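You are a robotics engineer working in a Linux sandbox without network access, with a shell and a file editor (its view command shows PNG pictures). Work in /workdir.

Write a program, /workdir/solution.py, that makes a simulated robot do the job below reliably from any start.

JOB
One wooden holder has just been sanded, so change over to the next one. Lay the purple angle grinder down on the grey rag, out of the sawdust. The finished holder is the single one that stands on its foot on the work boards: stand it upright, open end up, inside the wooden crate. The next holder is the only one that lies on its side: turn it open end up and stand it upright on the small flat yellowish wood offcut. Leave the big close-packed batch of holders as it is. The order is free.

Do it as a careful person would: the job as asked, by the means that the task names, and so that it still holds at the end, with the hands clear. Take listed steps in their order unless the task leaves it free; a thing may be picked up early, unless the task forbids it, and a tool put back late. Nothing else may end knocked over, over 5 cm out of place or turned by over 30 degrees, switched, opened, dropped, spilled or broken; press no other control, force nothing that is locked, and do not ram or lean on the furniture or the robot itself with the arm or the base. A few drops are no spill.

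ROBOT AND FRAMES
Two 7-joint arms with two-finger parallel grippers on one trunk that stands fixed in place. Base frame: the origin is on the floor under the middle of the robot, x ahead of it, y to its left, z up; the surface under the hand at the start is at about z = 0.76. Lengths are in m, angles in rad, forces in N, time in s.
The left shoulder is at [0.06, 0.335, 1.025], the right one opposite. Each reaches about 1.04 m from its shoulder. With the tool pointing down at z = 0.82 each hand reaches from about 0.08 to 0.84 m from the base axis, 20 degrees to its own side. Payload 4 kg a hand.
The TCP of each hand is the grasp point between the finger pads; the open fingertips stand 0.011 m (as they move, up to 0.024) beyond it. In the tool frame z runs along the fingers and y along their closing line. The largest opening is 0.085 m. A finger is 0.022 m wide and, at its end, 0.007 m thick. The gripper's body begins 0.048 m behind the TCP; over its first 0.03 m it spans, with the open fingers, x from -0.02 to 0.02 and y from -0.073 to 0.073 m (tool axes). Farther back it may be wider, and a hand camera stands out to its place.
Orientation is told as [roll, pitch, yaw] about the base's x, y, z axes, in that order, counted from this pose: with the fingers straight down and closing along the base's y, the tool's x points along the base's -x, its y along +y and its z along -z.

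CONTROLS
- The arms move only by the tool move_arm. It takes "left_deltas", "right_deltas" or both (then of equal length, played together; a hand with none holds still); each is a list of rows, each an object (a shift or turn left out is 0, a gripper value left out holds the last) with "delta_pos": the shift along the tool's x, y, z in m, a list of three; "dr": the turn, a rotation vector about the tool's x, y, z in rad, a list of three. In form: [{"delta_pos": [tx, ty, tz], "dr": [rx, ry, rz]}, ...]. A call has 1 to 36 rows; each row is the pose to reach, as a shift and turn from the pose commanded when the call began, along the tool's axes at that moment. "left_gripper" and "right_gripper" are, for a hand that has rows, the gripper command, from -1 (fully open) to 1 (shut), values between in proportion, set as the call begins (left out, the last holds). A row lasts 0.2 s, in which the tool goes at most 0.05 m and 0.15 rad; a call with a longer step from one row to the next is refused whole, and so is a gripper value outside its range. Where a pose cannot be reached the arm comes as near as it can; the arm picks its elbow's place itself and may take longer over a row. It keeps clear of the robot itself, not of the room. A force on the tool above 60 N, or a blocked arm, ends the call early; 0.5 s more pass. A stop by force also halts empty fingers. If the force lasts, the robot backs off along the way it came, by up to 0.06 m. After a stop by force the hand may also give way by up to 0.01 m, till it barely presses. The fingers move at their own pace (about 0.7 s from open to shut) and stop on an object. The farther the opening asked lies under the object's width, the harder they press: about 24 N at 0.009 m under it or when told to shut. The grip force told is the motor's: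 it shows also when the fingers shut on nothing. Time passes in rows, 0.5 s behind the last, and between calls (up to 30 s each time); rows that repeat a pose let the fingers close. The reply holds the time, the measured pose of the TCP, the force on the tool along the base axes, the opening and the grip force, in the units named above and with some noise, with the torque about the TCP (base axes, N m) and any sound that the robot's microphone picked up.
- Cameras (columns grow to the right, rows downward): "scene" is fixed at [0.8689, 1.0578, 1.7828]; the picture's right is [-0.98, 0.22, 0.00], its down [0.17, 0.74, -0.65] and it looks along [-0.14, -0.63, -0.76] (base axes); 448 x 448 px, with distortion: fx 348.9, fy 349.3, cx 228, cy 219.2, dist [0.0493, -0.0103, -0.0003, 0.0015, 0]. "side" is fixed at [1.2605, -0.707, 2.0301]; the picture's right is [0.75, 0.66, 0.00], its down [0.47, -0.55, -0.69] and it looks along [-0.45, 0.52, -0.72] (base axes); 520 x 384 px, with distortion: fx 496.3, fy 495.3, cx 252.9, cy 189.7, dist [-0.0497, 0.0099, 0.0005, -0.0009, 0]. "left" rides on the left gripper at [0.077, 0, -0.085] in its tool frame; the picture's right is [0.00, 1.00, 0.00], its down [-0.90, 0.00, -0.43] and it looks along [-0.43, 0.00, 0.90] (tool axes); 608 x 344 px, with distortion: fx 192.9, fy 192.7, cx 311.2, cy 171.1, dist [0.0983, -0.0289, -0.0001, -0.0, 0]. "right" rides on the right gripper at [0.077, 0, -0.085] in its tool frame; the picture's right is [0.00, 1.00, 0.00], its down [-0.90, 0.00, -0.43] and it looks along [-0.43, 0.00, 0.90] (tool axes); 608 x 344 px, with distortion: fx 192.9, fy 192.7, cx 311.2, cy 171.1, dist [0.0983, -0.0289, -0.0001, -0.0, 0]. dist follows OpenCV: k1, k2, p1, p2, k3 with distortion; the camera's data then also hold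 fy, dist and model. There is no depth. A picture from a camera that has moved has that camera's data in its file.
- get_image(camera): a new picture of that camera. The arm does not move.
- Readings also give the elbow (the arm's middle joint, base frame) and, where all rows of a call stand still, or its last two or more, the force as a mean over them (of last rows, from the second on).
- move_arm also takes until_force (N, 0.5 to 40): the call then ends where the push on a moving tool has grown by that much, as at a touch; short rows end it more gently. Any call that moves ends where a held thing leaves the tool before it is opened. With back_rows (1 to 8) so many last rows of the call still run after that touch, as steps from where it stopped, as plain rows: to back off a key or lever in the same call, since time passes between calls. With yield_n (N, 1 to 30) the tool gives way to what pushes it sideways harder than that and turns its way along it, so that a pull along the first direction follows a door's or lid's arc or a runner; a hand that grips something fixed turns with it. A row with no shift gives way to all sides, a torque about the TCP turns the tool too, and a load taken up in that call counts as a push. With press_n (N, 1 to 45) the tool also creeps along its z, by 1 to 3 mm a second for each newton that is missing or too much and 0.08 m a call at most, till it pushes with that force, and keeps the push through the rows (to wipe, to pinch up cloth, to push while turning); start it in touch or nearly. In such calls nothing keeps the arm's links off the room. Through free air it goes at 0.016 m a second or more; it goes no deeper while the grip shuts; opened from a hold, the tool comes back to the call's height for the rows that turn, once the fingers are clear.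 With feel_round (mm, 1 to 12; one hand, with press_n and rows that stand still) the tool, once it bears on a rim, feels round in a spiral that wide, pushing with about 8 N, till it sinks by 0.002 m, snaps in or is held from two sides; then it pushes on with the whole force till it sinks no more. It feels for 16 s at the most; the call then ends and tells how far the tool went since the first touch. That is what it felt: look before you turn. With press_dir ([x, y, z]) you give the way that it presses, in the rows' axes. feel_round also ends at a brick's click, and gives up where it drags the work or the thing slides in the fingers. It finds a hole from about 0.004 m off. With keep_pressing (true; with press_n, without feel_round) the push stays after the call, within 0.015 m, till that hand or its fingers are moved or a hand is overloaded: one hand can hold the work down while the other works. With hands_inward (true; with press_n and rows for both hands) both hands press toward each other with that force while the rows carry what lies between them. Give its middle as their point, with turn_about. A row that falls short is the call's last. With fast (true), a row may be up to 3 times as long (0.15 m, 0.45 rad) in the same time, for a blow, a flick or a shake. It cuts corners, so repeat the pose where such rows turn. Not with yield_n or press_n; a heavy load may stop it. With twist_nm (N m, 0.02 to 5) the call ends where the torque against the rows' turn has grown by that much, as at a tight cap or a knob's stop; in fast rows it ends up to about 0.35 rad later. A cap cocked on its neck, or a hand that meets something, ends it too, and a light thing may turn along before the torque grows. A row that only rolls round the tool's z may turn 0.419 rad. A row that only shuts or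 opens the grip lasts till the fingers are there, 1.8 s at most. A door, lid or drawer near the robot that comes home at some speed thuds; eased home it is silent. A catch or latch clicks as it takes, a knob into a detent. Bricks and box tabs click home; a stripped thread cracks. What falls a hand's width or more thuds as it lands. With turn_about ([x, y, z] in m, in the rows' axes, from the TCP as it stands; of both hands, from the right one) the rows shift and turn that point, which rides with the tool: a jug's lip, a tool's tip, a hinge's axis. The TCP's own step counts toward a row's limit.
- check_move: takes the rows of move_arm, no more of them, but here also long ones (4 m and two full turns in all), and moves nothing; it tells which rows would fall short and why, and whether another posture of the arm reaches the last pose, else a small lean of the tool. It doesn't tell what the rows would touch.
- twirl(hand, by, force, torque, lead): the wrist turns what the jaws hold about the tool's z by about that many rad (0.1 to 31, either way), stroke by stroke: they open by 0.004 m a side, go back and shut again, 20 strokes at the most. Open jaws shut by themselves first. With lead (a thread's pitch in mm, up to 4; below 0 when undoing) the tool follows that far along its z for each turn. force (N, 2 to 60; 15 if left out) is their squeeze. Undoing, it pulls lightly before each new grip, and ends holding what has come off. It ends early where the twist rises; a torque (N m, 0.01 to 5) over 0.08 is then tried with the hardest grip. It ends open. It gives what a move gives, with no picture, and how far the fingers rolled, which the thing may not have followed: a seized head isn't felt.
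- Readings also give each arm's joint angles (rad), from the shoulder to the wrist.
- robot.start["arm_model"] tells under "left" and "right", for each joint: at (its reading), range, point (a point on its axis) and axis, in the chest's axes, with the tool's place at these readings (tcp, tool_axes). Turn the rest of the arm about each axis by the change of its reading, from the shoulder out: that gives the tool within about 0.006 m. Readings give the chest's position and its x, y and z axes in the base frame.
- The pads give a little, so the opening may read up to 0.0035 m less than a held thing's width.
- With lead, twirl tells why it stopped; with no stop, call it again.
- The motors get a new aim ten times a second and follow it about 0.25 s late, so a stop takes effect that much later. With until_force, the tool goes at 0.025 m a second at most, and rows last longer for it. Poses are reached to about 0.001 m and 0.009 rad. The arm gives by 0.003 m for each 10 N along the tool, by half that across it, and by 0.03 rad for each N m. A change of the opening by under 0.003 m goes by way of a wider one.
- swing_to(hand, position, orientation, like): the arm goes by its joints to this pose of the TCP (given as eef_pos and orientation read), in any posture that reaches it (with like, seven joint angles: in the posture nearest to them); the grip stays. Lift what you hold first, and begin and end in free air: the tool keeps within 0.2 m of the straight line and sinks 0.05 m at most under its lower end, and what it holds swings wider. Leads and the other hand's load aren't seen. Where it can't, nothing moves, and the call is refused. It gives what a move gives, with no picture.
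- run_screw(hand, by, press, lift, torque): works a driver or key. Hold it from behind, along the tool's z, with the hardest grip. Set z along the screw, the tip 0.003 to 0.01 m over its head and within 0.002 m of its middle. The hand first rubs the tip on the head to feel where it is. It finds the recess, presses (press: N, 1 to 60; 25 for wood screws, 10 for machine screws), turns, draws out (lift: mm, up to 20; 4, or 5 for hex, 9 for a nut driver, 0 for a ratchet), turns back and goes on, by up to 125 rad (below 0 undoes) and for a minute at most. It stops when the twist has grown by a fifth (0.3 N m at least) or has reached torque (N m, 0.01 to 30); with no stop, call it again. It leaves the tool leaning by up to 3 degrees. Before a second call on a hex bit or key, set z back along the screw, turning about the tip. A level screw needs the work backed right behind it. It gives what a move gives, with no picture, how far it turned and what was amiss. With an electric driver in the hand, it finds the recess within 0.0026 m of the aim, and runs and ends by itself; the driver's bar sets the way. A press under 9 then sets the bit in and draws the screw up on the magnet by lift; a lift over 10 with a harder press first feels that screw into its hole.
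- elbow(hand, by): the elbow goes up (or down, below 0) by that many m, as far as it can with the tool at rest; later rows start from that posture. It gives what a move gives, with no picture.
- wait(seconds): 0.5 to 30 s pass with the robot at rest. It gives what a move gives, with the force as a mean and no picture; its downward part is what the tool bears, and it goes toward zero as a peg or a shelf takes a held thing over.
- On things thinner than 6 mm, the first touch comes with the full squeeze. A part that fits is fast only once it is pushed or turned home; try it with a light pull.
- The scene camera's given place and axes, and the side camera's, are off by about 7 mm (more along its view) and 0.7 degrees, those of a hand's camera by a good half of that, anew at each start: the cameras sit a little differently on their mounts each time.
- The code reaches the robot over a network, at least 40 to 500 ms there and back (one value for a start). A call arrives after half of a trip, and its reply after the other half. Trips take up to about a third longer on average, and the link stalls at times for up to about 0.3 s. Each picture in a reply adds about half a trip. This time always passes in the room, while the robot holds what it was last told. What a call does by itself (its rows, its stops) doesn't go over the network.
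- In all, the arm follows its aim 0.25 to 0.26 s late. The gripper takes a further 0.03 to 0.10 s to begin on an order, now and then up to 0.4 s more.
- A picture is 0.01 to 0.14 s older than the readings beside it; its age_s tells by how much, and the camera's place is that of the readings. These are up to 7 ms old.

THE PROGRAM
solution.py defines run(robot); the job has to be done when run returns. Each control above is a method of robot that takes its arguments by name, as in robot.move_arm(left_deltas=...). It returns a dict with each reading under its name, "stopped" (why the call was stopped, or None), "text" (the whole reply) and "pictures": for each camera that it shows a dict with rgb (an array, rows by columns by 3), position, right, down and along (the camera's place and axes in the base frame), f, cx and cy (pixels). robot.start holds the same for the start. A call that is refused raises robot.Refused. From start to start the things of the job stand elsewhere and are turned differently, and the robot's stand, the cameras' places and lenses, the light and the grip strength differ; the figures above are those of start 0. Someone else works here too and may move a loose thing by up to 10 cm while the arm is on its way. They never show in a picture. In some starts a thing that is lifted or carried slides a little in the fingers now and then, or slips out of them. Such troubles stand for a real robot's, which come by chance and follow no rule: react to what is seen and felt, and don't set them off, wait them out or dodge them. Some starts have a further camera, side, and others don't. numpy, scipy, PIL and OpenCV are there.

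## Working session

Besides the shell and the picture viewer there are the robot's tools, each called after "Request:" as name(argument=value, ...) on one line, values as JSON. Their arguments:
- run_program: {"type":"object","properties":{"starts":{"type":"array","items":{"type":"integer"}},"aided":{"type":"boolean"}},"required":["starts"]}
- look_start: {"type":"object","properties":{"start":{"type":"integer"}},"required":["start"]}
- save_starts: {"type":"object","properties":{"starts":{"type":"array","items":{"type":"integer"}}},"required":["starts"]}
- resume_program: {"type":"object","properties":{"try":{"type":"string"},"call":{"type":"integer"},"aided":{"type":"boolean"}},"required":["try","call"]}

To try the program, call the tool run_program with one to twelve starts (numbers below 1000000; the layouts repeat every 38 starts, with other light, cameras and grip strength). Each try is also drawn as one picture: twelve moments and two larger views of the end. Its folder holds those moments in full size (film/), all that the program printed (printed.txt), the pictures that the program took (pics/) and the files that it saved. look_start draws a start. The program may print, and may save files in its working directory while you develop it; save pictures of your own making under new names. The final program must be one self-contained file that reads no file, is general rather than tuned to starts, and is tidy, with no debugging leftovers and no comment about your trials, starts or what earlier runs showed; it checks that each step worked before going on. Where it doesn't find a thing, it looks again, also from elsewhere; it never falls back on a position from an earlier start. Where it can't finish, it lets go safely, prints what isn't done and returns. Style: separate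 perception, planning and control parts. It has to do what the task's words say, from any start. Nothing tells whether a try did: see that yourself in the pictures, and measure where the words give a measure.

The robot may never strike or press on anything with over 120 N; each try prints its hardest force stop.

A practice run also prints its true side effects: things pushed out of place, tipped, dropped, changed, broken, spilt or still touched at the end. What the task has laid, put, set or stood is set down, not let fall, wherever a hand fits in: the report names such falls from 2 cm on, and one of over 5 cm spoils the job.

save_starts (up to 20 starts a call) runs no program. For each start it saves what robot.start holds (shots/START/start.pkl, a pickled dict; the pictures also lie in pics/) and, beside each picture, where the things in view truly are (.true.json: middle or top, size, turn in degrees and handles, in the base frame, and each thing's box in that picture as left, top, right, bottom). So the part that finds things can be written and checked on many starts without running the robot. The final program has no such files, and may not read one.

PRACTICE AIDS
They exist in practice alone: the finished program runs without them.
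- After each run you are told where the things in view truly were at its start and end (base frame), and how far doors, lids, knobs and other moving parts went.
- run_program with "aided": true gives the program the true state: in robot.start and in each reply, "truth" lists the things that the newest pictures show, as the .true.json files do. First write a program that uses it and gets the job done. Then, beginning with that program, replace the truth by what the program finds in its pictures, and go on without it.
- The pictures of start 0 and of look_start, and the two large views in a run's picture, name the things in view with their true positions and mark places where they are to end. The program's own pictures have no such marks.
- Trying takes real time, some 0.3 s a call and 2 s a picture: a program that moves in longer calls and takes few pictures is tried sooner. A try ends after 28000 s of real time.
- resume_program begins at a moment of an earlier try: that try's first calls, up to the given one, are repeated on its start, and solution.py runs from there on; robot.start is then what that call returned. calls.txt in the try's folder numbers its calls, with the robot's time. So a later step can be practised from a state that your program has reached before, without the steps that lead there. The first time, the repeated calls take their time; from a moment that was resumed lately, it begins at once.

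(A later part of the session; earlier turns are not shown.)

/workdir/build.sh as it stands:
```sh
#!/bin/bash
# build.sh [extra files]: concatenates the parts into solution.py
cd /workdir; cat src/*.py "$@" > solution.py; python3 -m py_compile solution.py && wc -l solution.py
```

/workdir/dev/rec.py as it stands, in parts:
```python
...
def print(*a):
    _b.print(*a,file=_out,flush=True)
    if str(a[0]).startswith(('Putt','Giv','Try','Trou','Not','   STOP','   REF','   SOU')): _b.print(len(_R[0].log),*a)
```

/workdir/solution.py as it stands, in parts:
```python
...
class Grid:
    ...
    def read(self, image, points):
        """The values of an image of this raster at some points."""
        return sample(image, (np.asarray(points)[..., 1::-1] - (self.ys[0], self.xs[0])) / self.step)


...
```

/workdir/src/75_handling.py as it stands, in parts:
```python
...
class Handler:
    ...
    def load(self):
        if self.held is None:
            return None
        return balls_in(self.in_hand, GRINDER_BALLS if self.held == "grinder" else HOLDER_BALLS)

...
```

Request:
run_program(starts=[84,85,86,88,89,90,96,98,102,103,115,117], aided=true)

```text
start 84: the program ran to its end; ended at 430 s after 256 calls; force stops 0; side effects: none; picture: runs/027_start84/film.png
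truly, at the start (base frame, m): angle grinder middle [0.764, -0.038, 0.816], turned -4.0 degrees; grey rag middle [0.6, 0.189, 0.795]; rough wooden holder middle [0.853, 0.134, 0.841], turned -74.0 degrees; crate top [0.909, 0.545, 0.794], turned 14.0 degrees; rough wooden holder middle [0.635, 0.82, 0.814], turned -160.0 degrees; wood offcut middle [0.568, 0.424, 0.793], turned 166.0 degrees; speed dial middle [0.689, -0.068, 0.807], turned to 90.0 degrees (shut 0.0, open 180.0)
truly, at the end (base frame, m): angle grinder middle [0.601, 0.183, 0.816], turned 42.0 degrees; grey rag middle [0.598, 0.189, 0.79]; rough wooden holder middle [0.908, 0.543, 0.853], turned -76.0 degrees; crate top [0.909, 0.545, 0.794], turned 14.0 degrees; rough wooden holder middle [0.568, 0.426, 0.863], turned 45.0 degrees; wood offcut middle [0.568, 0.424, 0.793], turned 166.0 degrees; sanded wooden holder middle [0.453, -0.454, 0.819], turned 91.0 degrees; sanded wooden holder middle [0.381, -0.44, 0.819], turned -89.0 degrees; sanded wooden holder middle [0.456, -0.535, 0.819], turned 0.0 degrees; sanded wooden holder middle [0.529, -0.461, 0.819], turned -180.0 degrees; sanded wooden holder middle [0.453, -0.374, 0.819], turned 179.0 degrees; sanded wooden holder middle [0.384, -0.526, 0.819], turned 0.0 degrees; sanded wooden holder middle [0.533, -0.537, 0.819], turned -90.0 degrees; sanded wooden holder middle [0.461, -0.613, 0.819], turned -91.0 degrees; sanded wooden holder middle [0.605, -0.452, 0.819], turned -90.0 degrees; sanded wooden holder middle [0.388, -0.607, 0.819], turned -90.0 degrees
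truly, parts that move: speed dial turns from 0 (shut) to 180 (open) degrees: 90 at the start, 90 to 90 on the way, 90 at the end; sanding pad turns from 0 (shut) to 360 (open) degrees: -0 at the start, -155.1 to 0.2 on the way, -155.1 at the end; grinder switch slides from 0 (shut) to 12 (open) mm: -0 at the start, -0 to -0 on the way, -0 at the end; spindle lock button slides from 0 (shut) to 4 (open) mm: -0 at the start, -0 to -0 on the way, -0 at the end

start 85: the program ran to its end; ended at 884 s after 486 calls; force stops 0; side effects: none; picture: runs/027_start85/film.png
truly, at the start (base frame, m): angle grinder middle [0.764, -0.038, 0.816], turned -4.0 degrees; grey rag middle [0.6, 0.189, 0.795]; rough wooden holder middle [0.846, 0.156, 0.841], turned 164.0 degrees; crate top [0.987, 0.458, 0.794], turned 76.0 degrees; rough wooden holder middle [0.635, 0.82, 0.814], turned -160.0 degrees; wood offcut middle [0.476, 0.426, 0.793], turned 122.0 degrees; sanded wooden holder middle [0.529, -0.461, 0.819], turned -180.0 degrees; sanded wooden holder middle [0.533, -0.537, 0.819], turned -90.0 degrees; sanded wooden holder middle [0.453, -0.454, 0.819], turned 91.0 degrees; sanded wooden holder middle [0.456, -0.535, 0.819], turned 0.0 degrees; sanded wooden holder middle [0.605, -0.452, 0.819], turned -90.0 degrees; sanded wooden holder middle [0.611, -0.533, 0.819], turned 0.0 degrees; sanded wooden holder middle [0.453, -0.374, 0.819], turned 179.0 degrees; sanded wooden holder middle [0.384, -0.526, 0.819], turned 0.0 degrees; sanded wooden holder middle [0.381, -0.44, 0.819], turned -89.0 degrees; sanded wooden holder middle [0.461, -0.613, 0.819], turned -91.0 degrees
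truly, at the end (base frame, m): angle grinder middle [0.596, 0.186, 0.816], turned 46.0 degrees; grey rag middle [0.598, 0.189, 0.789]; rough wooden holder middle [0.975, 0.403, 0.853], turned -174.0 degrees; crate top [0.986, 0.461, 0.794], turned 78.0 degrees; rough wooden holder middle [0.477, 0.425, 0.863], turned 123.0 degrees; wood offcut middle [0.476, 0.426, 0.793], turned 122.0 degrees; sanded wooden holder middle [0.453, -0.454, 0.819], turned 91.0 degrees; sanded wooden holder middle [0.381, -0.44, 0.819], turned -89.0 degrees; sanded wooden holder middle [0.456, -0.535, 0.819], turned 0.0 degrees; sanded wooden holder middle [0.529, -0.461, 0.819], turned -180.0 degrees; sanded wooden holder middle [0.453, -0.374, 0.819], turned 179.0 degrees; sanded wooden holder middle [0.384, -0.526, 0.819], turned 0.0 degrees; sanded wooden holder middle [0.533, -0.537, 0.819], turned -90.0 degrees; sanded wooden holder middle [0.461, -0.613, 0.819], turned -91.0 degrees; sanded wooden holder middle [0.605, -0.452, 0.819], turned -90.0 degrees; sanded wooden holder middle [0.388, -0.607, 0.819], turned -90.0 degrees
truly, parts that move: sanding pad turns from 0 (shut) to 360 (open) degrees: -0 at the start, -131.1 to 0.4 on the way, -131.1 at the end; grinder switch slides from 0 (shut) to 12 (open) mm: -0 at the start, -0 to -0 on the way, -0 at the end; speed dial turns from 0 (shut) to 180 (open) degrees: 90 at the start, 90 to 90 on the way, 90 at the end; spindle lock button slides from 0 (shut) to 4 (open) mm: -0 at the start, -0 to -0 on the way, -0 at the end
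157 Trouble with standing the next holder on the offcut: the holder has slid to the ends of the fingers.
233    STOP 233 move_arm stopped in row 8 (left hand): the held thing left the tool; the commanded pose is now the measured one
233 Trouble with standing the next holder on the offcut: the arm was stopped: stopped in row 8 (left hand): the held thing left the tool; the commanded pose is now the measured one.
284    STOP 284 move_arm stopped in row 15 (left hand): the held thing left the tool; the commanded pose is now the measured one
284 Trouble with standing the next holder on the offcut: the arm was stopped: stopped in row 15 (left hand): the held thing left the tool; the commanded pose is now the measured one.

start 86: the program ran to its end; ended at 1048 s after 550 calls; force stops 0; side effects: none; picture: runs/027_start86/film.png
truly, at the start (base frame, m): angle grinder middle [0.764, -0.038, 0.816], turned -4.0 degrees; grey rag middle [0.6, 0.189, 0.795]; rough wooden holder middle [0.901, 0.179, 0.841], turned 112.0 degrees; crate top [0.738, 0.538, 0.794], turned 9.0 degrees; rough wooden holder middle [0.635, 0.82, 0.814], turned -160.0 degrees; wood offcut middle [0.391, 0.444, 0.793], turned -144.0 degrees; speed dial middle [0.689, -0.068, 0.807], turned to 90.0 degrees (shut 0.0, open 180.0)
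truly, at the end (base frame, m): angle grinder middle [0.598, 0.18, 0.816], turned 38.0 degrees; grey rag middle [0.596, 0.187, 0.79]; rough wooden holder middle [0.723, 0.473, 0.853], turned -168.0 degrees; crate top [0.735, 0.537, 0.794], turned 9.0 degrees; rough wooden holder middle [0.39, 0.442, 0.863], turned 35.0 degrees; wood offcut middle [0.391, 0.444, 0.793], turned -144.0 degrees; sanded wooden holder middle [0.453, -0.454, 0.819], turned 91.0 degrees; sanded wooden holder middle [0.381, -0.44, 0.819], turned -89.0 degrees; sanded wooden holder middle [0.456, -0.535, 0.819], turned 0.0 degrees; sanded wooden holder middle [0.529, -0.461, 0.819], turned -180.0 degrees; sanded wooden holder middle [0.453, -0.374, 0.819], turned 179.0 degrees; sanded wooden holder middle [0.384, -0.526, 0.819], turned 0.0 degrees; sanded wooden holder middle [0.533, -0.537, 0.819], turned -90.0 degrees; sanded wooden holder middle [0.461, -0.613, 0.819], turned -91.0 degrees; sanded wooden holder middle [0.605, -0.452, 0.819], turned -90.0 degrees; sanded wooden holder middle [0.388, -0.607, 0.819], turned -90.0 degrees
truly, parts that move: speed dial turns from 0 (shut) to 180 (open) degrees: 90 at the start, 90 to 90 on the way, 90 at the end; sanding pad turns from 0 (shut) to 360 (open) degrees: -0 at the start, -167.4 to -0 on the way, -167.4 at the end; grinder switch slides from 0 (shut) to 12 (open) mm: -0 at the start, -0 to -0 on the way, -0 at the end; spindle lock button slides from 0 (shut) to 4 (open) mm: -0 at the start, -0 to -0 on the way, -0 at the end
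38 Trouble with standing the finished holder in the crate: the finished holder is no longer where it was.
78    SOUND 78 heard thud
80    STOP 80 move_arm stopped in row 1 (left hand): the held thing left the tool; the commanded pose is now the measured one
80 Trouble with standing the finished holder in the crate: the arm was stopped: stopped in row 1 (left hand): the held thing left the tool; the commanded pose is now the measured one.
251    STOP 251 move_arm stopped in row 8 (left hand): the held thing left the tool; the commanded pose is now the measured one
251 Trouble with standing the next holder on the offcut: the arm was stopped: stopped in row 8 (left hand): the held thing left the tool; the commanded pose is now the measured one.
332    STOP 332 move_arm stopped in row 17 (left hand): the held thing left the tool; the commanded pose is now the measured one
332 Trouble with standing the next holder on the offcut: the arm was stopped: stopped in row 17 (left hand): the held thing left the tool; the commanded pose is now the measured one.
373    STOP 373 move_arm stopped in row 13 (left hand): the held thing left the tool; the commanded pose is now the measured one
373 Trouble with standing the next holder on the offcut: the arm was stopped: stopped in row 13 (left hand): the held thing left the tool; the commanded pose is now the measured one.

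start 88: the program ran to its end; ended at 489 s after 304 calls; force stops 0; side effects: none; picture: runs/027_start88/film.png
truly, at the start (base frame, m): angle grinder middle [0.764, -0.037, 0.816], turned -4.0 degrees; grey rag middle [0.6, 0.189, 0.795]; rough wooden holder middle [0.843, 0.147, 0.841], turned 44.0 degrees; crate top [0.939, 0.467, 0.794], turned -84.0 degrees; rough wooden holder middle [0.635, 0.82, 0.814], turned -160.0 degrees; wood offcut middle [0.431, 0.352, 0.793], turned -164.0 degrees; sanded wooden holder middle [0.381, -0.44, 0.819], turned -89.0 degrees; sanded wooden holder middle [0.453, -0.454, 0.819], turned 91.0 degrees; sanded wooden holder middle [0.384, -0.526, 0.819], turned 0.0 degrees; sanded wooden holder middle [0.453, -0.374, 0.819], turned 179.0 degrees; sanded wooden holder middle [0.456, -0.535, 0.819], turned 0.0 degrees; sanded wooden holder middle [0.529, -0.461, 0.819], turned -180.0 degrees; sanded wooden holder middle [0.388, -0.607, 0.819], turned -90.0 degrees; sanded wooden holder middle [0.533, -0.537, 0.819], turned -90.0 degrees; sanded wooden holder middle [0.461, -0.613, 0.819], turned -91.0 degrees; sanded wooden holder middle [0.605, -0.452, 0.819], turned -90.0 degrees
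truly, at the end (base frame, m): angle grinder middle [0.6, 0.184, 0.816], turned 45.0 degrees; grey rag middle [0.599, 0.189, 0.79]; rough wooden holder middle [0.955, 0.468, 0.853], turned 44.0 degrees; crate top [0.938, 0.466, 0.794], turned -85.0 degrees; rough wooden holder middle [0.429, 0.35, 0.863], turned 17.0 degrees; wood offcut middle [0.431, 0.352, 0.793], turned -164.0 degrees; sanded wooden holder middle [0.453, -0.454, 0.819], turned 91.0 degrees; sanded wooden holder middle [0.381, -0.44, 0.819], turned -89.0 degrees; sanded wooden holder middle [0.456, -0.535, 0.819], turned 0.0 degrees; sanded wooden holder middle [0.529, -0.461, 0.819], turned -180.0 degrees; sanded wooden holder middle [0.453, -0.374, 0.819], turned 179.0 degrees; sanded wooden holder middle [0.384, -0.526, 0.819], turned 0.0 degrees; sanded wooden holder middle [0.533, -0.537, 0.819], turned -90.0 degrees; sanded wooden holder middle [0.461, -0.613, 0.819], turned -91.0 degrees; sanded wooden holder middle [0.605, -0.452, 0.819], turned -90.0 degrees; sanded wooden holder middle [0.388, -0.607, 0.819], turned -90.0 degrees
truly, parts that move: sanding pad turns from 0 (shut) to 360 (open) degrees: -0 at the start, -158.3 to -0 on the way, -158.3 at the end; grinder switch slides from 0 (shut) to 12 (open) mm: -0 at the start, -0 to -0 on the way, -0 at the end; speed dial turns from 0 (shut) to 180 (open) degrees: 90 at the start, 90 to 90 on the way, 90 at the end; spindle lock button slides from 0 (shut) to 4 (open) mm: -0 at the start, -0 to -0 on the way, -0 at the end

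start 89: the program ran to its end; ended at 466 s after 284 calls; force stops 0; side effects: none; picture: runs/027_start89/film.png
truly, at the start (base frame, m): angle grinder middle [0.764, -0.037, 0.816], turned -4.0 degrees; grey rag middle [0.599, 0.19, 0.795]; rough wooden holder middle [0.759, 0.107, 0.841], turned -108.0 degrees; crate top [0.96, 0.525, 0.794], turned -6.0 degrees; rough wooden holder middle [0.635, 0.82, 0.814], turned -160.0 degrees; wood offcut middle [0.441, 0.706, 0.793], turned -83.0 degrees; sanded wooden holder middle [0.529, -0.461, 0.819], turned -180.0 degrees; sanded wooden holder middle [0.453, -0.454, 0.819], turned 91.0 degrees; sanded wooden holder middle [0.605, -0.452, 0.819], turned -90.0 degrees; sanded wooden holder middle [0.533, -0.537, 0.819], turned -90.0 degrees; sanded wooden holder middle [0.453, -0.374, 0.819], turned 179.0 degrees; sanded wooden holder middle [0.456, -0.535, 0.819], turned 0.0 degrees; sanded wooden holder middle [0.611, -0.533, 0.819], turned 0.0 degrees; sanded wooden holder middle [0.381, -0.44, 0.819], turned -89.0 degrees; sanded wooden holder middle [0.384, -0.526, 0.819], turned 0.0 degrees; sanded wooden holder middle [0.687, -0.456, 0.819], turned -90.0 degrees
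truly, at the end (base frame, m): angle grinder middle [0.601, 0.18, 0.816], turned 41.0 degrees; grey rag middle [0.597, 0.188, 0.791]; rough wooden holder middle [0.917, 0.528, 0.853], turned -59.0 degrees; crate top [0.96, 0.525, 0.794], turned -6.0 degrees; rough wooden holder middle [0.442, 0.706, 0.863], turned -175.0 degrees; wood offcut middle [0.441, 0.706, 0.793], turned -83.0 degrees; sanded wooden holder middle [0.453, -0.454, 0.819], turned 91.0 degrees; sanded wooden holder middle [0.381, -0.44, 0.819], turned -89.0 degrees; sanded wooden holder middle [0.456, -0.535, 0.819], turned 0.0 degrees; sanded wooden holder middle [0.529, -0.461, 0.819], turned -180.0 degrees; sanded wooden holder middle [0.453, -0.374, 0.819], turned 179.0 degrees; sanded wooden holder middle [0.384, -0.526, 0.819], turned 0.0 degrees; sanded wooden holder middle [0.533, -0.537, 0.819], turned -90.0 degrees; sanded wooden holder middle [0.461, -0.613, 0.819], turned -91.0 degrees; sanded wooden holder middle [0.605, -0.452, 0.819], turned -90.0 degrees; sanded wooden holder middle [0.388, -0.607, 0.819], turned -90.0 degrees
truly, parts that move: sanding pad turns from 0 (shut) to 360 (open) degrees: -0 at the start, -151.3 to 0.3 on the way, -151.3 at the end; grinder switch slides from 0 (shut) to 12 (open) mm: -0 at the start, -0 to -0 on the way, -0 at the end; speed dial turns from 0 (shut) to 180 (open) degrees: 90 at the start, 90 to 90 on the way, 90 at the end; spindle lock button slides from 0 (shut) to 4 (open) mm: -0 at the start, -0 to -0 on the way, -0 at the end

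start 90: the program ran to its end; ended at 805 s after 501 calls; force stops 0; side effects: none; picture: runs/027_start90/film.png
truly, at the start (base frame, m): angle grinder middle [0.764, -0.038, 0.816], turned -4.0 degrees; grey rag middle [0.6, 0.189, 0.795]; rough wooden holder middle [0.807, 0.223, 0.841], turned 146.0 degrees; crate top [0.966, 0.647, 0.794], turned -77.0 degrees; rough wooden holder middle [0.635, 0.82, 0.814], turned -160.0 degrees; wood offcut middle [0.61, 0.607, 0.793], turned -8.0 degrees; sanded wooden holder middle [0.381, -0.44, 0.819], turned -89.0 degrees; sanded wooden holder middle [0.453, -0.454, 0.819], turned 91.0 degrees; sanded wooden holder middle [0.453, -0.374, 0.819], turned 179.0 degrees; sanded wooden holder middle [0.384, -0.526, 0.819], turned 0.0 degrees; sanded wooden holder middle [0.456, -0.535, 0.819], turned 0.0 degrees; sanded wooden holder middle [0.529, -0.461, 0.819], turned -180.0 degrees; sanded wooden holder middle [0.533, -0.537, 0.819], turned -90.0 degrees; sanded wooden holder middle [0.388, -0.607, 0.819], turned -90.0 degrees; sanded wooden holder middle [0.461, -0.613, 0.819], turned -91.0 degrees; sanded wooden holder middle [0.605, -0.452, 0.819], turned -90.0 degrees
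truly, at the end (base frame, m): angle grinder middle [0.598, 0.182, 0.816], turned 44.0 degrees; grey rag middle [0.598, 0.189, 0.79]; rough wooden holder middle [0.993, 0.613, 0.853], turned 17.0 degrees; crate top [0.965, 0.648, 0.794], turned -75.0 degrees; rough wooden holder middle [0.611, 0.604, 0.863], turned 83.0 degrees; wood offcut middle [0.61, 0.607, 0.793], turned -8.0 degrees; sanded wooden holder middle [0.453, -0.454, 0.819], turned 91.0 degrees; sanded wooden holder middle [0.381, -0.44, 0.819], turned -89.0 degrees; sanded wooden holder middle [0.456, -0.535, 0.819], turned 0.0 degrees; sanded wooden holder middle [0.529, -0.461, 0.819], turned -180.0 degrees; sanded wooden holder middle [0.453, -0.374, 0.819], turned 179.0 degrees; sanded wooden holder middle [0.384, -0.526, 0.819], turned 0.0 degrees; sanded wooden holder middle [0.533, -0.537, 0.819], turned -90.0 degrees; sanded wooden holder middle [0.461, -0.613, 0.819], turned -91.0 degrees; sanded wooden holder middle [0.605, -0.452, 0.819], turned -90.0 degrees; sanded wooden holder middle [0.388, -0.607, 0.819], turned -90.0 degrees
truly, parts that move: sanding pad turns from 0 (shut) to 360 (open) degrees: -0 at the start, -142.8 to 0.1 on the way, -142.8 at the end; grinder switch slides from 0 (shut) to 12 (open) mm: -0 at the start, -0 to -0 on the way, -0 at the end; speed dial turns from 0 (shut) to 180 (open) degrees: 90 at the start, 90 to 90 on the way, 90 at the end; spindle lock button slides from 0 (shut) to 4 (open) mm: -0 at the start, -0 to -0 on the way, -0 at the end
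83    STOP 83 move_arm stopped in row 10 (left hand): the held thing left the tool; the commanded pose is now the measured one
83 Trouble with standing the finished holder in the crate: the arm was stopped: stopped in row 10 (left hand): the held thing left the tool; the commanded pose is now the measured one.
126    STOP 126 move_arm stopped in row 6 (left hand): the held thing left the tool; the commanded pose is now the measured one
126 Trouble with standing the finished holder in the crate: the arm was stopped: stopped in row 6 (left hand): the held thing left the tool; the commanded pose is now the measured one.
212 Trouble with standing the finished holder in the crate: the holder cannot be put there as it is held.

start 96: the program ran to its end; ended at 575 s after 299 calls; force stops 0; side effects: none; picture: runs/027_start96/film.png
truly, at the start (base frame, m): angle grinder middle [0.764, -0.038, 0.816], turned -4.0 degrees; grey rag middle [0.6, 0.189, 0.795]; rough wooden holder middle [0.901, 0.11, 0.841], turned 68.0 degrees; crate top [0.933, 0.705, 0.794], turned 4.0 degrees; rough wooden holder middle [0.635, 0.82, 0.814], turned -160.0 degrees; wood offcut middle [0.552, 0.607, 0.793], turned 123.0 degrees; speed dial middle [0.689, -0.068, 0.807], turned to 90.0 degrees (shut 0.0, open 180.0)
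truly, at the end (base frame, m): angle grinder middle [0.603, 0.178, 0.816], turned 42.0 degrees; grey rag middle [0.596, 0.187, 0.79]; rough wooden holder middle [0.951, 0.708, 0.853], turned 112.0 degrees; crate top [0.933, 0.705, 0.794], turned 4.0 degrees; rough wooden holder middle [0.553, 0.604, 0.863], turned -170.0 degrees; wood offcut middle [0.552, 0.607, 0.793], turned 123.0 degrees; sanded wooden holder middle [0.453, -0.454, 0.819], turned 91.0 degrees; sanded wooden holder middle [0.381, -0.44, 0.819], turned -89.0 degrees; sanded wooden holder middle [0.456, -0.535, 0.819], turned 0.0 degrees; sanded wooden holder middle [0.529, -0.461, 0.819], turned -180.0 degrees; sanded wooden holder middle [0.453, -0.374, 0.819], turned 179.0 degrees; sanded wooden holder middle [0.384, -0.526, 0.819], turned 0.0 degrees; sanded wooden holder middle [0.533, -0.537, 0.819], turned -90.0 degrees; sanded wooden holder middle [0.461, -0.613, 0.819], turned -91.0 degrees; sanded wooden holder middle [0.605, -0.452, 0.819], turned -90.0 degrees; sanded wooden holder middle [0.388, -0.607, 0.819], turned -90.0 degrees
truly, parts that move: speed dial turns from 0 (shut) to 180 (open) degrees: 90 at the start, 90 to 90 on the way, 90 at the end; sanding pad turns from 0 (shut) to 360 (open) degrees: -0 at the start, -150.3 to 0.2 on the way, -150.3 at the end; grinder switch slides from 0 (shut) to 12 (open) mm: -0 at the start, -0 to -0 on the way, -0 at the end; spindle lock button slides from 0 (shut) to 4 (open) mm: -0 at the start, -0 to -0 on the way, -0 at the end
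39 Trouble with standing the finished holder in the crate: the finished holder is no longer where it was.

start 98: the program ran to its end; ended at 558 s after 310 calls; force stops 0; side effects: none; picture: runs/027_start98/film.png
truly, at the start (base frame, m): angle grinder middle [0.814, -0.038, 0.816], turned -4.0 degrees; grey rag middle [0.65, 0.189, 0.795]; rough wooden holder middle [0.928, 0.226, 0.841], turned -32.0 degrees; crate top [0.911, 0.599, 0.794], turned -92.0 degrees; rough wooden holder middle [0.685, 0.82, 0.814], turned -160.0 degrees; wood offcut middle [0.428, 0.756, 0.793], turned -27.0 degrees; speed dial middle [0.739, -0.068, 0.807], turned to 90.0 degrees (shut 0.0, open 180.0)
truly, at the end (base frame, m): angle grinder middle [0.647, 0.172, 0.817], turned 47.0 degrees; grey rag middle [0.647, 0.188, 0.79]; rough wooden holder middle [0.928, 0.557, 0.853], turned 32.0 degrees; crate top [0.911, 0.599, 0.794], turned -92.0 degrees; rough wooden holder middle [0.43, 0.753, 0.863], turned -147.0 degrees; wood offcut middle [0.428, 0.756, 0.793], turned -27.0 degrees; sanded wooden holder middle [0.431, -0.44, 0.819], turned -89.0 degrees; sanded wooden holder middle [0.503, -0.454, 0.819], turned 91.0 degrees; sanded wooden holder middle [0.434, -0.526, 0.819], turned 0.0 degrees; sanded wooden holder middle [0.506, -0.535, 0.819], turned 0.0 degrees; sanded wooden holder middle [0.503, -0.374, 0.819], turned 179.0 degrees; sanded wooden holder middle [0.579, -0.461, 0.819], turned -180.0 degrees; sanded wooden holder middle [0.438, -0.607, 0.819], turned -90.0 degrees; sanded wooden holder middle [0.583, -0.537, 0.819], turned -90.0 degrees; sanded wooden holder middle [0.511, -0.613, 0.819], turned -91.0 degrees; sanded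 wooden holder middle [0.655, -0.452, 0.819], turned -90.0 degrees
truly, parts that move: speed dial turns from 0 (shut) to 180 (open) degrees: 90 at the start, 90 to 90 on the way, 90 at the end; sanding pad turns from 0 (shut) to 360 (open) degrees: -0 at the start, -197.3 to 0.7 on the way, -197.3 at the end; grinder switch slides from 0 (shut) to 12 (open) mm: -0 at the start, -0 to -0 on the way, -0 at the end; spindle lock button slides from 0 (shut) to 4 (open) mm: -0 at the start, -0 to -0 on the way, -0 at the end

start 102: the program ran to its end; ended at 577 s after 359 calls; force stops 0; side effects: none; picture: runs/027_start102/film.png
truly, at the start (base frame, m): angle grinder middle [0.764, -0.038, 0.816], turned -4.0 degrees; grey rag middle [0.6, 0.189, 0.795]; rough wooden holder middle [0.761, 0.143, 0.841], turned -35.0 degrees; crate top [0.945, 0.545, 0.794], turned -56.0 degrees; rough wooden holder middle [0.635, 0.82, 0.814], turned -160.0 degrees; wood offcut middle [0.376, 0.683, 0.793], turned 154.0 degrees; speed dial middle [0.689, -0.068, 0.807], turned to 90.0 degrees (shut 0.0, open 180.0)
truly, at the end (base frame, m): angle grinder middle [0.598, 0.185, 0.816], turned 45.0 degrees; grey rag middle [0.597, 0.189, 0.79]; rough wooden holder middle [0.914, 0.59, 0.853], turned 15.0 degrees; crate top [0.944, 0.544, 0.794], turned -55.0 degrees; rough wooden holder middle [0.378, 0.68, 0.863], turned -147.0 degrees; wood offcut middle [0.376, 0.683, 0.793], turned 154.0 degrees; sanded wooden holder middle [0.453, -0.454, 0.819], turned 91.0 degrees; sanded wooden holder middle [0.381, -0.44, 0.819], turned -89.0 degrees; sanded wooden holder middle [0.456, -0.535, 0.819], turned 0.0 degrees; sanded wooden holder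 middle [0.529, -0.461, 0.819], turned -180.0 degrees; sanded wooden holder middle [0.453, -0.374, 0.819], turned 179.0 degrees; sanded wooden holder middle [0.384, -0.526, 0.819], turned 0.0 degrees; sanded wooden holder middle [0.533, -0.537, 0.819], turned -90.0 degrees; sanded wooden holder middle [0.461, -0.613, 0.819], turned -91.0 degrees; sanded wooden holder middle [0.605, -0.452, 0.819], turned -90.0 degrees; sanded wooden holder middle [0.388, -0.607, 0.819], turned -90.0 degrees
truly, parts that move: speed dial turns from 0 (shut) to 180 (open) degrees: 90 at the start, 90 to 90 on the way, 90 at the end; sanding pad turns from 0 (shut) to 360 (open) degrees: -0 at the start, -163.1 to 0.3 on the way, -163.1 at the end; grinder switch slides from 0 (shut) to 12 (open) mm: -0 at the start, -0 to -0 on the way, -0 at the end; spindle lock button slides from 0 (shut) to 4 (open) mm: -0 at the start, -0 to -0 on the way, -0 at the end
191    STOP 191 move_arm stopped in row 4 (left hand): the held thing left the tool; the commanded pose is now the measured one
191    SOUND 191 heard thud
191 Trouble with standing the next holder on the offcut: the arm was stopped: stopped in row 4 (left hand): the held thing left the tool; the commanded pose is now the measured one.

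start 103: the program ran to its end; ended at 410 s after 249 calls; force stops 0; side effects: none; picture: runs/027_start103/film.png
truly, at the start (base frame, m): angle grinder middle [0.764, -0.038, 0.816], turned -4.0 degrees; grey rag middle [0.6, 0.189, 0.795]; rough wooden holder middle [0.755, 0.096, 0.841], turned -90.0 degrees; crate top [0.981, 0.437, 0.794], turned -122.0 degrees; rough wooden holder middle [0.635, 0.82, 0.814], turned -160.0 degrees; wood offcut middle [0.46, 0.553, 0.793], turned 13.0 degrees; sanded wooden holder middle [0.529, -0.461, 0.819], turned -180.0 degrees; sanded wooden holder middle [0.453, -0.454, 0.819], turned 91.0 degrees; sanded wooden holder middle [0.533, -0.537, 0.819], turned -90.0 degrees; sanded wooden holder middle [0.456, -0.535, 0.819], turned 0.0 degrees; sanded wooden holder middle [0.605, -0.452, 0.819], turned -90.0 degrees; sanded wooden holder middle [0.611, -0.533, 0.819], turned 0.0 degrees; sanded wooden holder middle [0.453, -0.374, 0.819], turned 179.0 degrees; sanded wooden holder middle [0.381, -0.44, 0.819], turned -89.0 degrees; sanded wooden holder middle [0.384, -0.526, 0.819], turned 0.0 degrees; sanded wooden holder middle [0.461, -0.613, 0.819], turned -91.0 degrees
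truly, at the end (base frame, m): angle grinder middle [0.602, 0.18, 0.816], turned 44.0 degrees; grey rag middle [0.598, 0.189, 0.79]; rough wooden holder middle [0.975, 0.392, 0.853], turned -87.0 degrees; crate top [0.981, 0.437, 0.794], turned -122.0 degrees; rough wooden holder middle [0.461, 0.553, 0.863], turned -168.0 degrees; wood offcut middle [0.46, 0.553, 0.793], turned 13.0 degrees; sanded wooden holder middle [0.453, -0.454, 0.819], turned 91.0 degrees; sanded wooden holder middle [0.381, -0.44, 0.819], turned -89.0 degrees; sanded wooden holder middle [0.456, -0.535, 0.819], turned 0.0 degrees; sanded wooden holder middle [0.529, -0.461, 0.819], turned -180.0 degrees; sanded wooden holder middle [0.453, -0.374, 0.819], turned 179.0 degrees; sanded wooden holder middle [0.384, -0.526, 0.819], turned 0.0 degrees; sanded wooden holder middle [0.533, -0.537, 0.819], turned -90.0 degrees; sanded wooden holder middle [0.461, -0.613, 0.819], turned -91.0 degrees; sanded wooden holder middle [0.605, -0.452, 0.819], turned -90.0 degrees; sanded wooden holder middle [0.388, -0.607, 0.819], turned -90.0 degrees
truly, parts that move: sanding pad turns from 0 (shut) to 360 (open) degrees: -0 at the start, -147.2 to 0.3 on the way, -147 at the end; grinder switch slides from 0 (shut) to 12 (open) mm: -0 at the start, -0 to -0 on the way, -0 at the end; speed dial turns from 0 (shut) to 180 (open) degrees: 90 at the start, 90 to 90 on the way, 90 at the end; spindle lock button slides from 0 (shut) to 4 (open) mm: -0 at the start, -0 to -0 on the way, -0 at the end

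start 115: the program ran to its end; ended at 637 s after 395 calls; force stops 0; side effects: none; picture: runs/027_start115/film.png
truly, at the start (base frame, m): angle grinder middle [0.764, -0.038, 0.816], turned -4.0 degrees; grey rag middle [0.6, 0.189, 0.795]; rough wooden holder middle [0.98, 0.189, 0.841], turned 22.0 degrees; crate top [0.972, 0.514, 0.794], turned 173.0 degrees; rough wooden holder middle [0.635, 0.82, 0.814], turned -160.0 degrees; wood offcut middle [0.453, 0.491, 0.793], turned -57.0 degrees; sanded wooden holder middle [0.529, -0.461, 0.819], turned -180.0 degrees; sanded wooden holder middle [0.533, -0.537, 0.819], turned -90.0 degrees; sanded wooden holder middle [0.453, -0.454, 0.819], turned 91.0 degrees; sanded wooden holder middle [0.456, -0.535, 0.819], turned 0.0 degrees; sanded wooden holder middle [0.605, -0.452, 0.819], turned -90.0 degrees; sanded wooden holder middle [0.611, -0.533, 0.819], turned 0.0 degrees; sanded wooden holder middle [0.453, -0.374, 0.819], turned 179.0 degrees; sanded wooden holder middle [0.384, -0.526, 0.819], turned 0.0 degrees; sanded wooden holder middle [0.381, -0.44, 0.819], turned -89.0 degrees; sanded wooden holder middle [0.461, -0.613, 0.819], turned -91.0 degrees
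truly, at the end (base frame, m): angle grinder middle [0.599, 0.185, 0.816], turned 46.0 degrees; grey rag middle [0.599, 0.189, 0.79]; rough wooden holder middle [0.98, 0.556, 0.853], turned 31.0 degrees; crate top [0.972, 0.514, 0.794], turned 173.0 degrees; rough wooden holder middle [0.451, 0.493, 0.863], turned 33.0 degrees; wood offcut middle [0.453, 0.491, 0.793], turned -57.0 degrees; sanded wooden holder middle [0.453, -0.454, 0.819], turned 91.0 degrees; sanded wooden holder middle [0.381, -0.44, 0.819], turned -89.0 degrees; sanded wooden holder middle [0.456, -0.535, 0.819], turned 0.0 degrees; sanded wooden holder middle [0.529, -0.461, 0.819], turned -180.0 degrees; sanded wooden holder middle [0.453, -0.374, 0.819], turned 179.0 degrees; sanded wooden holder middle [0.384, -0.526, 0.819], turned 0.0 degrees; sanded wooden holder middle [0.533, -0.537, 0.819], turned -90.0 degrees; sanded wooden holder middle [0.461, -0.613, 0.819], turned -91.0 degrees; sanded wooden holder middle [0.605, -0.452, 0.819], turned -90.0 degrees; sanded wooden holder middle [0.388, -0.607, 0.819], turned -90.0 degrees
truly, parts that move: sanding pad turns from 0 (shut) to 360 (open) degrees: -0 at the start, -3.2 to 0.6 on the way, -3.2 at the end; grinder switch slides from 0 (shut) to 12 (open) mm: -0 at the start, -0 to -0 on the way, -0 at the end; speed dial turns from 0 (shut) to 180 (open) degrees: 90 at the start, 90 to 90 on the way, 90 at the end; spindle lock button slides from 0 (shut) to 4 (open) mm: -0 at the start, -0 to -0 on the way, -0 at the end
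50 Trouble with standing the finished holder in the crate: the finished holder is no longer where it was.
160    STOP 160 move_arm stopped in row 18 (left hand): the held thing left the tool; the commanded pose is now the measured one
160 Trouble with standing the next holder on the offcut: the arm was stopped: stopped in row 18 (left hand): the held thing left the tool; the commanded pose is now the measured one.
202    STOP 202 move_arm stopped in row 14 (left hand): the held thing left the tool; the commanded pose is now the measured one
202 Trouble with standing the next holder on the offcut: the arm was stopped: stopped in row 14 (left hand): the held thing left the tool; the commanded pose is now the measured one.

start 117: the program ran to its end; ended at 433 s after 251 calls; force stops 0; side effects: none; picture: runs/027_start117/film.png
truly, at the start (base frame, m): angle grinder middle [0.764, -0.038, 0.816], turned -4.0 degrees; grey rag middle [0.6, 0.189, 0.795]; rough wooden holder middle [0.868, 0.124, 0.841], turned -29.0 degrees; crate top [0.812, 0.523, 0.794], turned -163.0 degrees; rough wooden holder middle [0.635, 0.82, 0.814], turned -160.0 degrees; wood offcut middle [0.502, 0.76, 0.793], turned -35.0 degrees
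truly, at the end (base frame, m): angle grinder middle [0.608, 0.177, 0.816], turned 24.0 degrees; grey rag middle [0.598, 0.189, 0.791]; rough wooden holder middle [0.81, 0.522, 0.853], turned 14.0 degrees; crate top [0.812, 0.523, 0.794], turned -163.0 degrees; rough wooden holder middle [0.5, 0.757, 0.863], turned 167.0 degrees; wood offcut middle [0.502, 0.76, 0.793], turned -35.0 degrees; sanded wooden holder middle [0.453, -0.454, 0.819], turned 91.0 degrees; sanded wooden holder middle [0.381, -0.44, 0.819], turned -89.0 degrees; sanded wooden holder middle [0.456, -0.535, 0.819], turned 0.0 degrees; sanded wooden holder middle [0.529, -0.461, 0.819], turned -180.0 degrees; sanded wooden holder middle [0.453, -0.374, 0.819], turned 179.0 degrees; sanded wooden holder middle [0.384, -0.526, 0.819], turned 0.0 degrees; sanded wooden holder middle [0.533, -0.537, 0.819], turned -90.0 degrees; sanded wooden holder middle [0.461, -0.613, 0.819], turned -91.0 degrees; sanded wooden holder middle [0.605, -0.452, 0.819], turned -90.0 degrees; sanded wooden holder middle [0.388, -0.607, 0.819], turned -90.0 degrees
truly, parts that move: sanding pad turns from 0 (shut) to 360 (open) degrees: -0 at the start, -162.3 to 0.1 on the way, -162.3 at the end; grinder switch slides from 0 (shut) to 12 (open) mm: -0 at the start, -0 to -0 on the way, -0 at the end; speed dial turns from 0 (shut) to 180 (open) degrees: 90 at the start, 90 to 90 on the way, 90 at the end; spindle lock button slides from 0 (shut) to 4 (open) mm: -0 at the start, -0 to -0 on the way, -0 at the end
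```

```bash
cd /workdir && awk '$1>=126 && $1<=270' runs/027_start90/trace.txt | grep -v -E "feel_towards False|STOP|SOUND|^Trou" | cut -c1-130; cat > dev/endcheck.py <<'E'
import sys,glob,pickle,numpy as np
for f in sorted(sum((glob.glob(f'/workdir/runs/{r}_*/log.pkl') for r in sys.argv[1:]),[])):
    log=pickle.load(open(f,'rb'))['log']; P=[r['truth'] for n,k,r in log if n=='get_image' and r.get('truth')]
    H={}
    for T in P[-3:]:
        for t in T:
            if t['name'].startswith('rough'): H[round(t['centre'][0],1)]=(t['centre'][2],t['tilt'])
    print(f.split('/')[3],list(H.values()),end='; ')
E
python3 dev/endcheck.py 026 027
```

```text
 133 track 0.57 d[0, 0, 0] err[-2, -3, -10] tilt 0/None
 153 see finished 0.53 [0.845 0.254 0.816] err[-1, -1, 2] tilt 87/87
 153 plan_holder (0.827,0.235,0.825 h48 l33^) skew 0 -> [0.52  0.404 0.816] rest
 164 track 0.46 d[1, -1, 0] err[0, -2, 2] tilt 87/87
 166 track 0.43 d[0, 0, 0] err[0, -2, 2] tilt 87/87
 168 grasp 0.0626
 172 find 0.53 d[0, 0, 0] 1deg err[-1, -2, 2] tilt 88/87
 182 find 0.47 d[0, 1, -1] 2deg err[0, -1, 1] tilt 89/86
 184 feel_towards True left 18mm (0.527,0.376,0.827 h105 l35^)
 187 track 0.49 d[0, 0, 0] err[1, -1, 2] tilt 87/87
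 187 plan_holder (0.509,0.442,0.825 h-74 l52v) skew 0 -> [0.917 0.595 0.855] place
 197 track 0.52 d[0, 1, 0] err[1, 0, 2] tilt 87/87
 199 track 0.55 d[-1, 0, 0] err[0, 0, 2] tilt 87/87
 201 grasp 0.0701
 205 find 0.53 d[0, 0, 0] 0deg err[0, 1, 2] tilt 88/87
 211 find 0.36 d[2, 1, 8] 1deg err[0, 0, 8] tilt 2/0
 212 track 0.49 d[0, 0, 0] err[-2, -3, -10] tilt 0/None
 221 find 0.37 d[1, -1, 1] 1deg err[0, 0, 9] tilt 1/2
 223 feel_towards True left 26mm (0.639,0.411,0.883 h-45 l36^)
 231 track 0.53 d[-1, 1, 0] err[-3, -2, -10] tilt 0/None
 252 see finished 0.57 [0.646 0.401 0.843] err[-1, -2, 2] tilt 0/0
 252 plan_holder (0.641,0.397,0.883 h44 l35^) skew 0 -> [0.917 0.595 0.855] place
 256 track 0.55 d[0, -1, 0] err[-1, -2, 2] tilt 0/0
 258 track 0.54 d[0, 0, 0] err[-1, -2, 2] tilt 0/0
 260 grasp 0.0694
 264 find 0.57 d[0, 0, 1] 0deg err[-1, -2, 3] tilt 0/1
 270 find 0.50 d[2, 0, -3] 0deg err[0, -1, 0] tilt 0/0
026_start100 [(0.853, 0), (0.863, 0)]; 026_start101 [(0.853, 0), (0.863, 0)]; 026_start114 [(0.853, 0), (0.863, 0)]; 026_start78 [(0.853, 0), (0.863, 0)]; 026_start80 [(0.853, 0), (0.863, 0)]; 026_start81 [(0.853, 0), (0.863, 0)]; 026_start92 [(0.853, 0), (0.863, 0)]; 026_start93 [(0.853, 0), (0.863, 0)]; 026_start94 [(0.853, 0), (0.863, 0)]; 026_start95 [(0.853, 0), (0.863, 0)]; 026_start97 [(0.853, 0), (0.863, 0)]; 026_start99 [(0.853, 0), (0.863, 0)]; 027_start102 [(0.853, 0), (0.863, 0)]; 027_start103 [(0.853, 0), (0.863, 0)]; 027_start115 [(0.853, 0), (0.863, 0)]; 027_start117 [(0.853, 0), (0.863, 0)]; 027_start84 [(0.853, 0), (0.863, 0)]; 027_start85 [(0.853, 0), (0.863, 0)]; 027_start86 [(0.853, 0), (0.863, 0)]; 027_start88 [(0.853, 0), (0.863, 0)]; 027_start89 [(0.853, 0), (0.863, 0)]; 027_start90 [(0.853, 0), (0.863, 0)]; 027_start96 [(0.853, 0), (0.863, 0)];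 027_start98 [(0.853, 0), (0.863, 0)]; 
```

View /workdir/runs/027_start117/film.png

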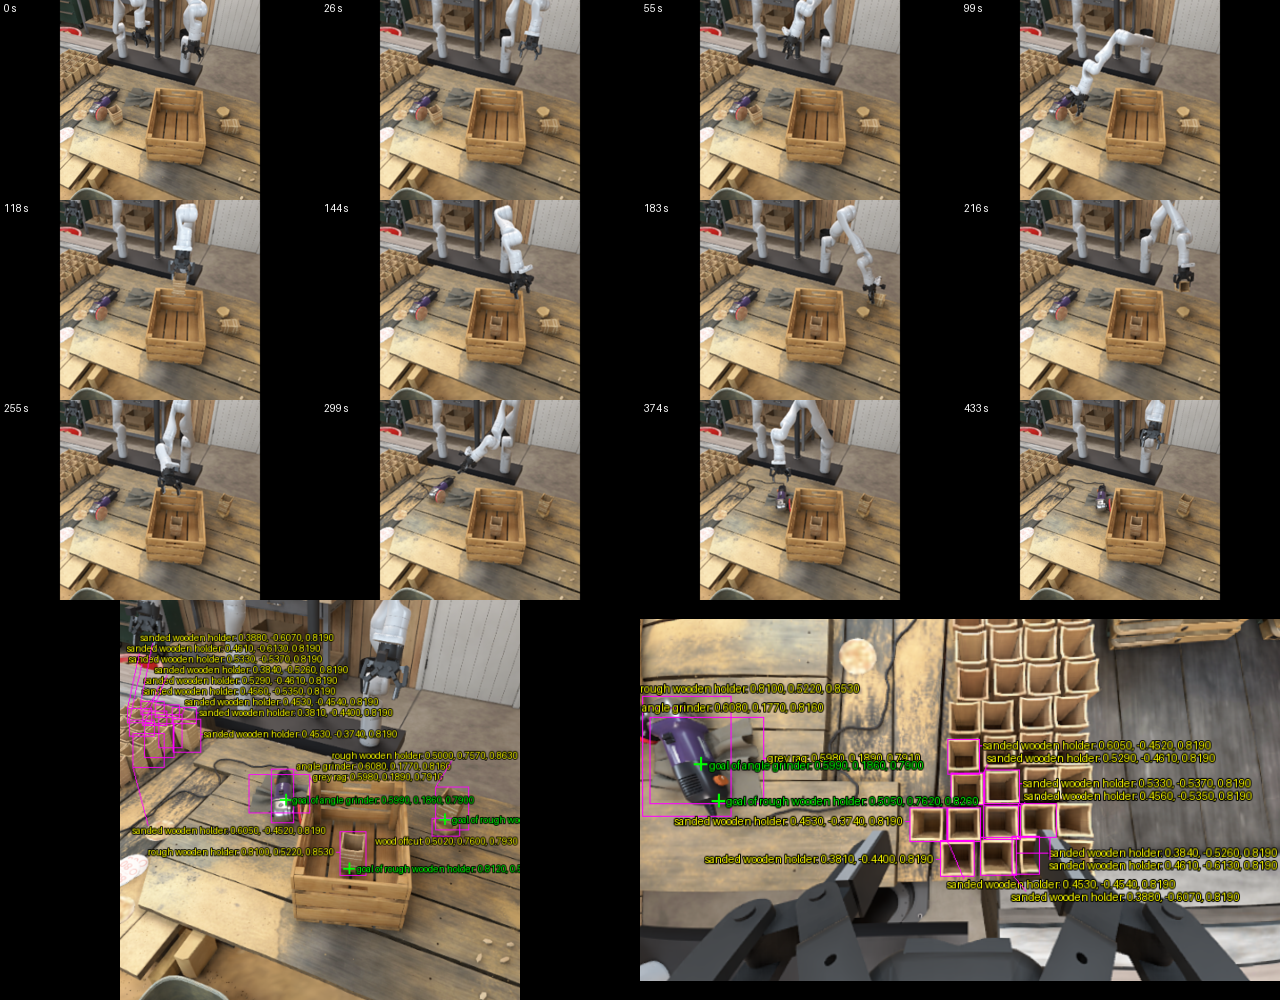

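```bash
cd /workdir && ./build.sh && awk 'length>120' solution.py; python3 - <<'E'
import ast,re,collections
src=open('/workdir/solution.py').read(); T=ast.parse(src)
words=collections.Counter(re.findall(r'[A-Za-z_]\w*',src))
names=set()
for n in ast.walk(T):
    if isinstance(n,(ast.FunctionDef,ast.ClassDef)): names.add(n.name)
    if isinstance(n,ast.Name) and isinstance(n.ctx,ast.Store): names.add(n.id)
    if isinstance(n,ast.alias): names.add(n.asname or n.name)
print('unused',[n for n in names if words[n]<2 and not n.startswith('__')])
for f in ast.walk(T):
    if isinstance(f,ast.FunctionDef):
        st={n.id for n in ast.walk(f) if isinstance(n,ast.Name) and isinstance(n.ctx,ast.Store)}|{a.arg for a in f.args.args}
        ld={n.id for n in ast.walk(f) if isinstance(n,ast.Name) and isinstance(n.ctx,ast.Load)}
        if st-ld-{'_','self'}: print(f.name,st-ld)
print([w for w in ('truth','open(','pickle','start0','trial','debug','TODO') if w in src])
E
cp solution.py /tmp/solution_clean_028.py
```

```text
2577 solution.py
unused []
offcut_places {'reach'}
evidence {'view', 'poses', 'crate', 'self'}
unhidden {'self', 'sight'}
evidence {'crate'}
['trial']
```

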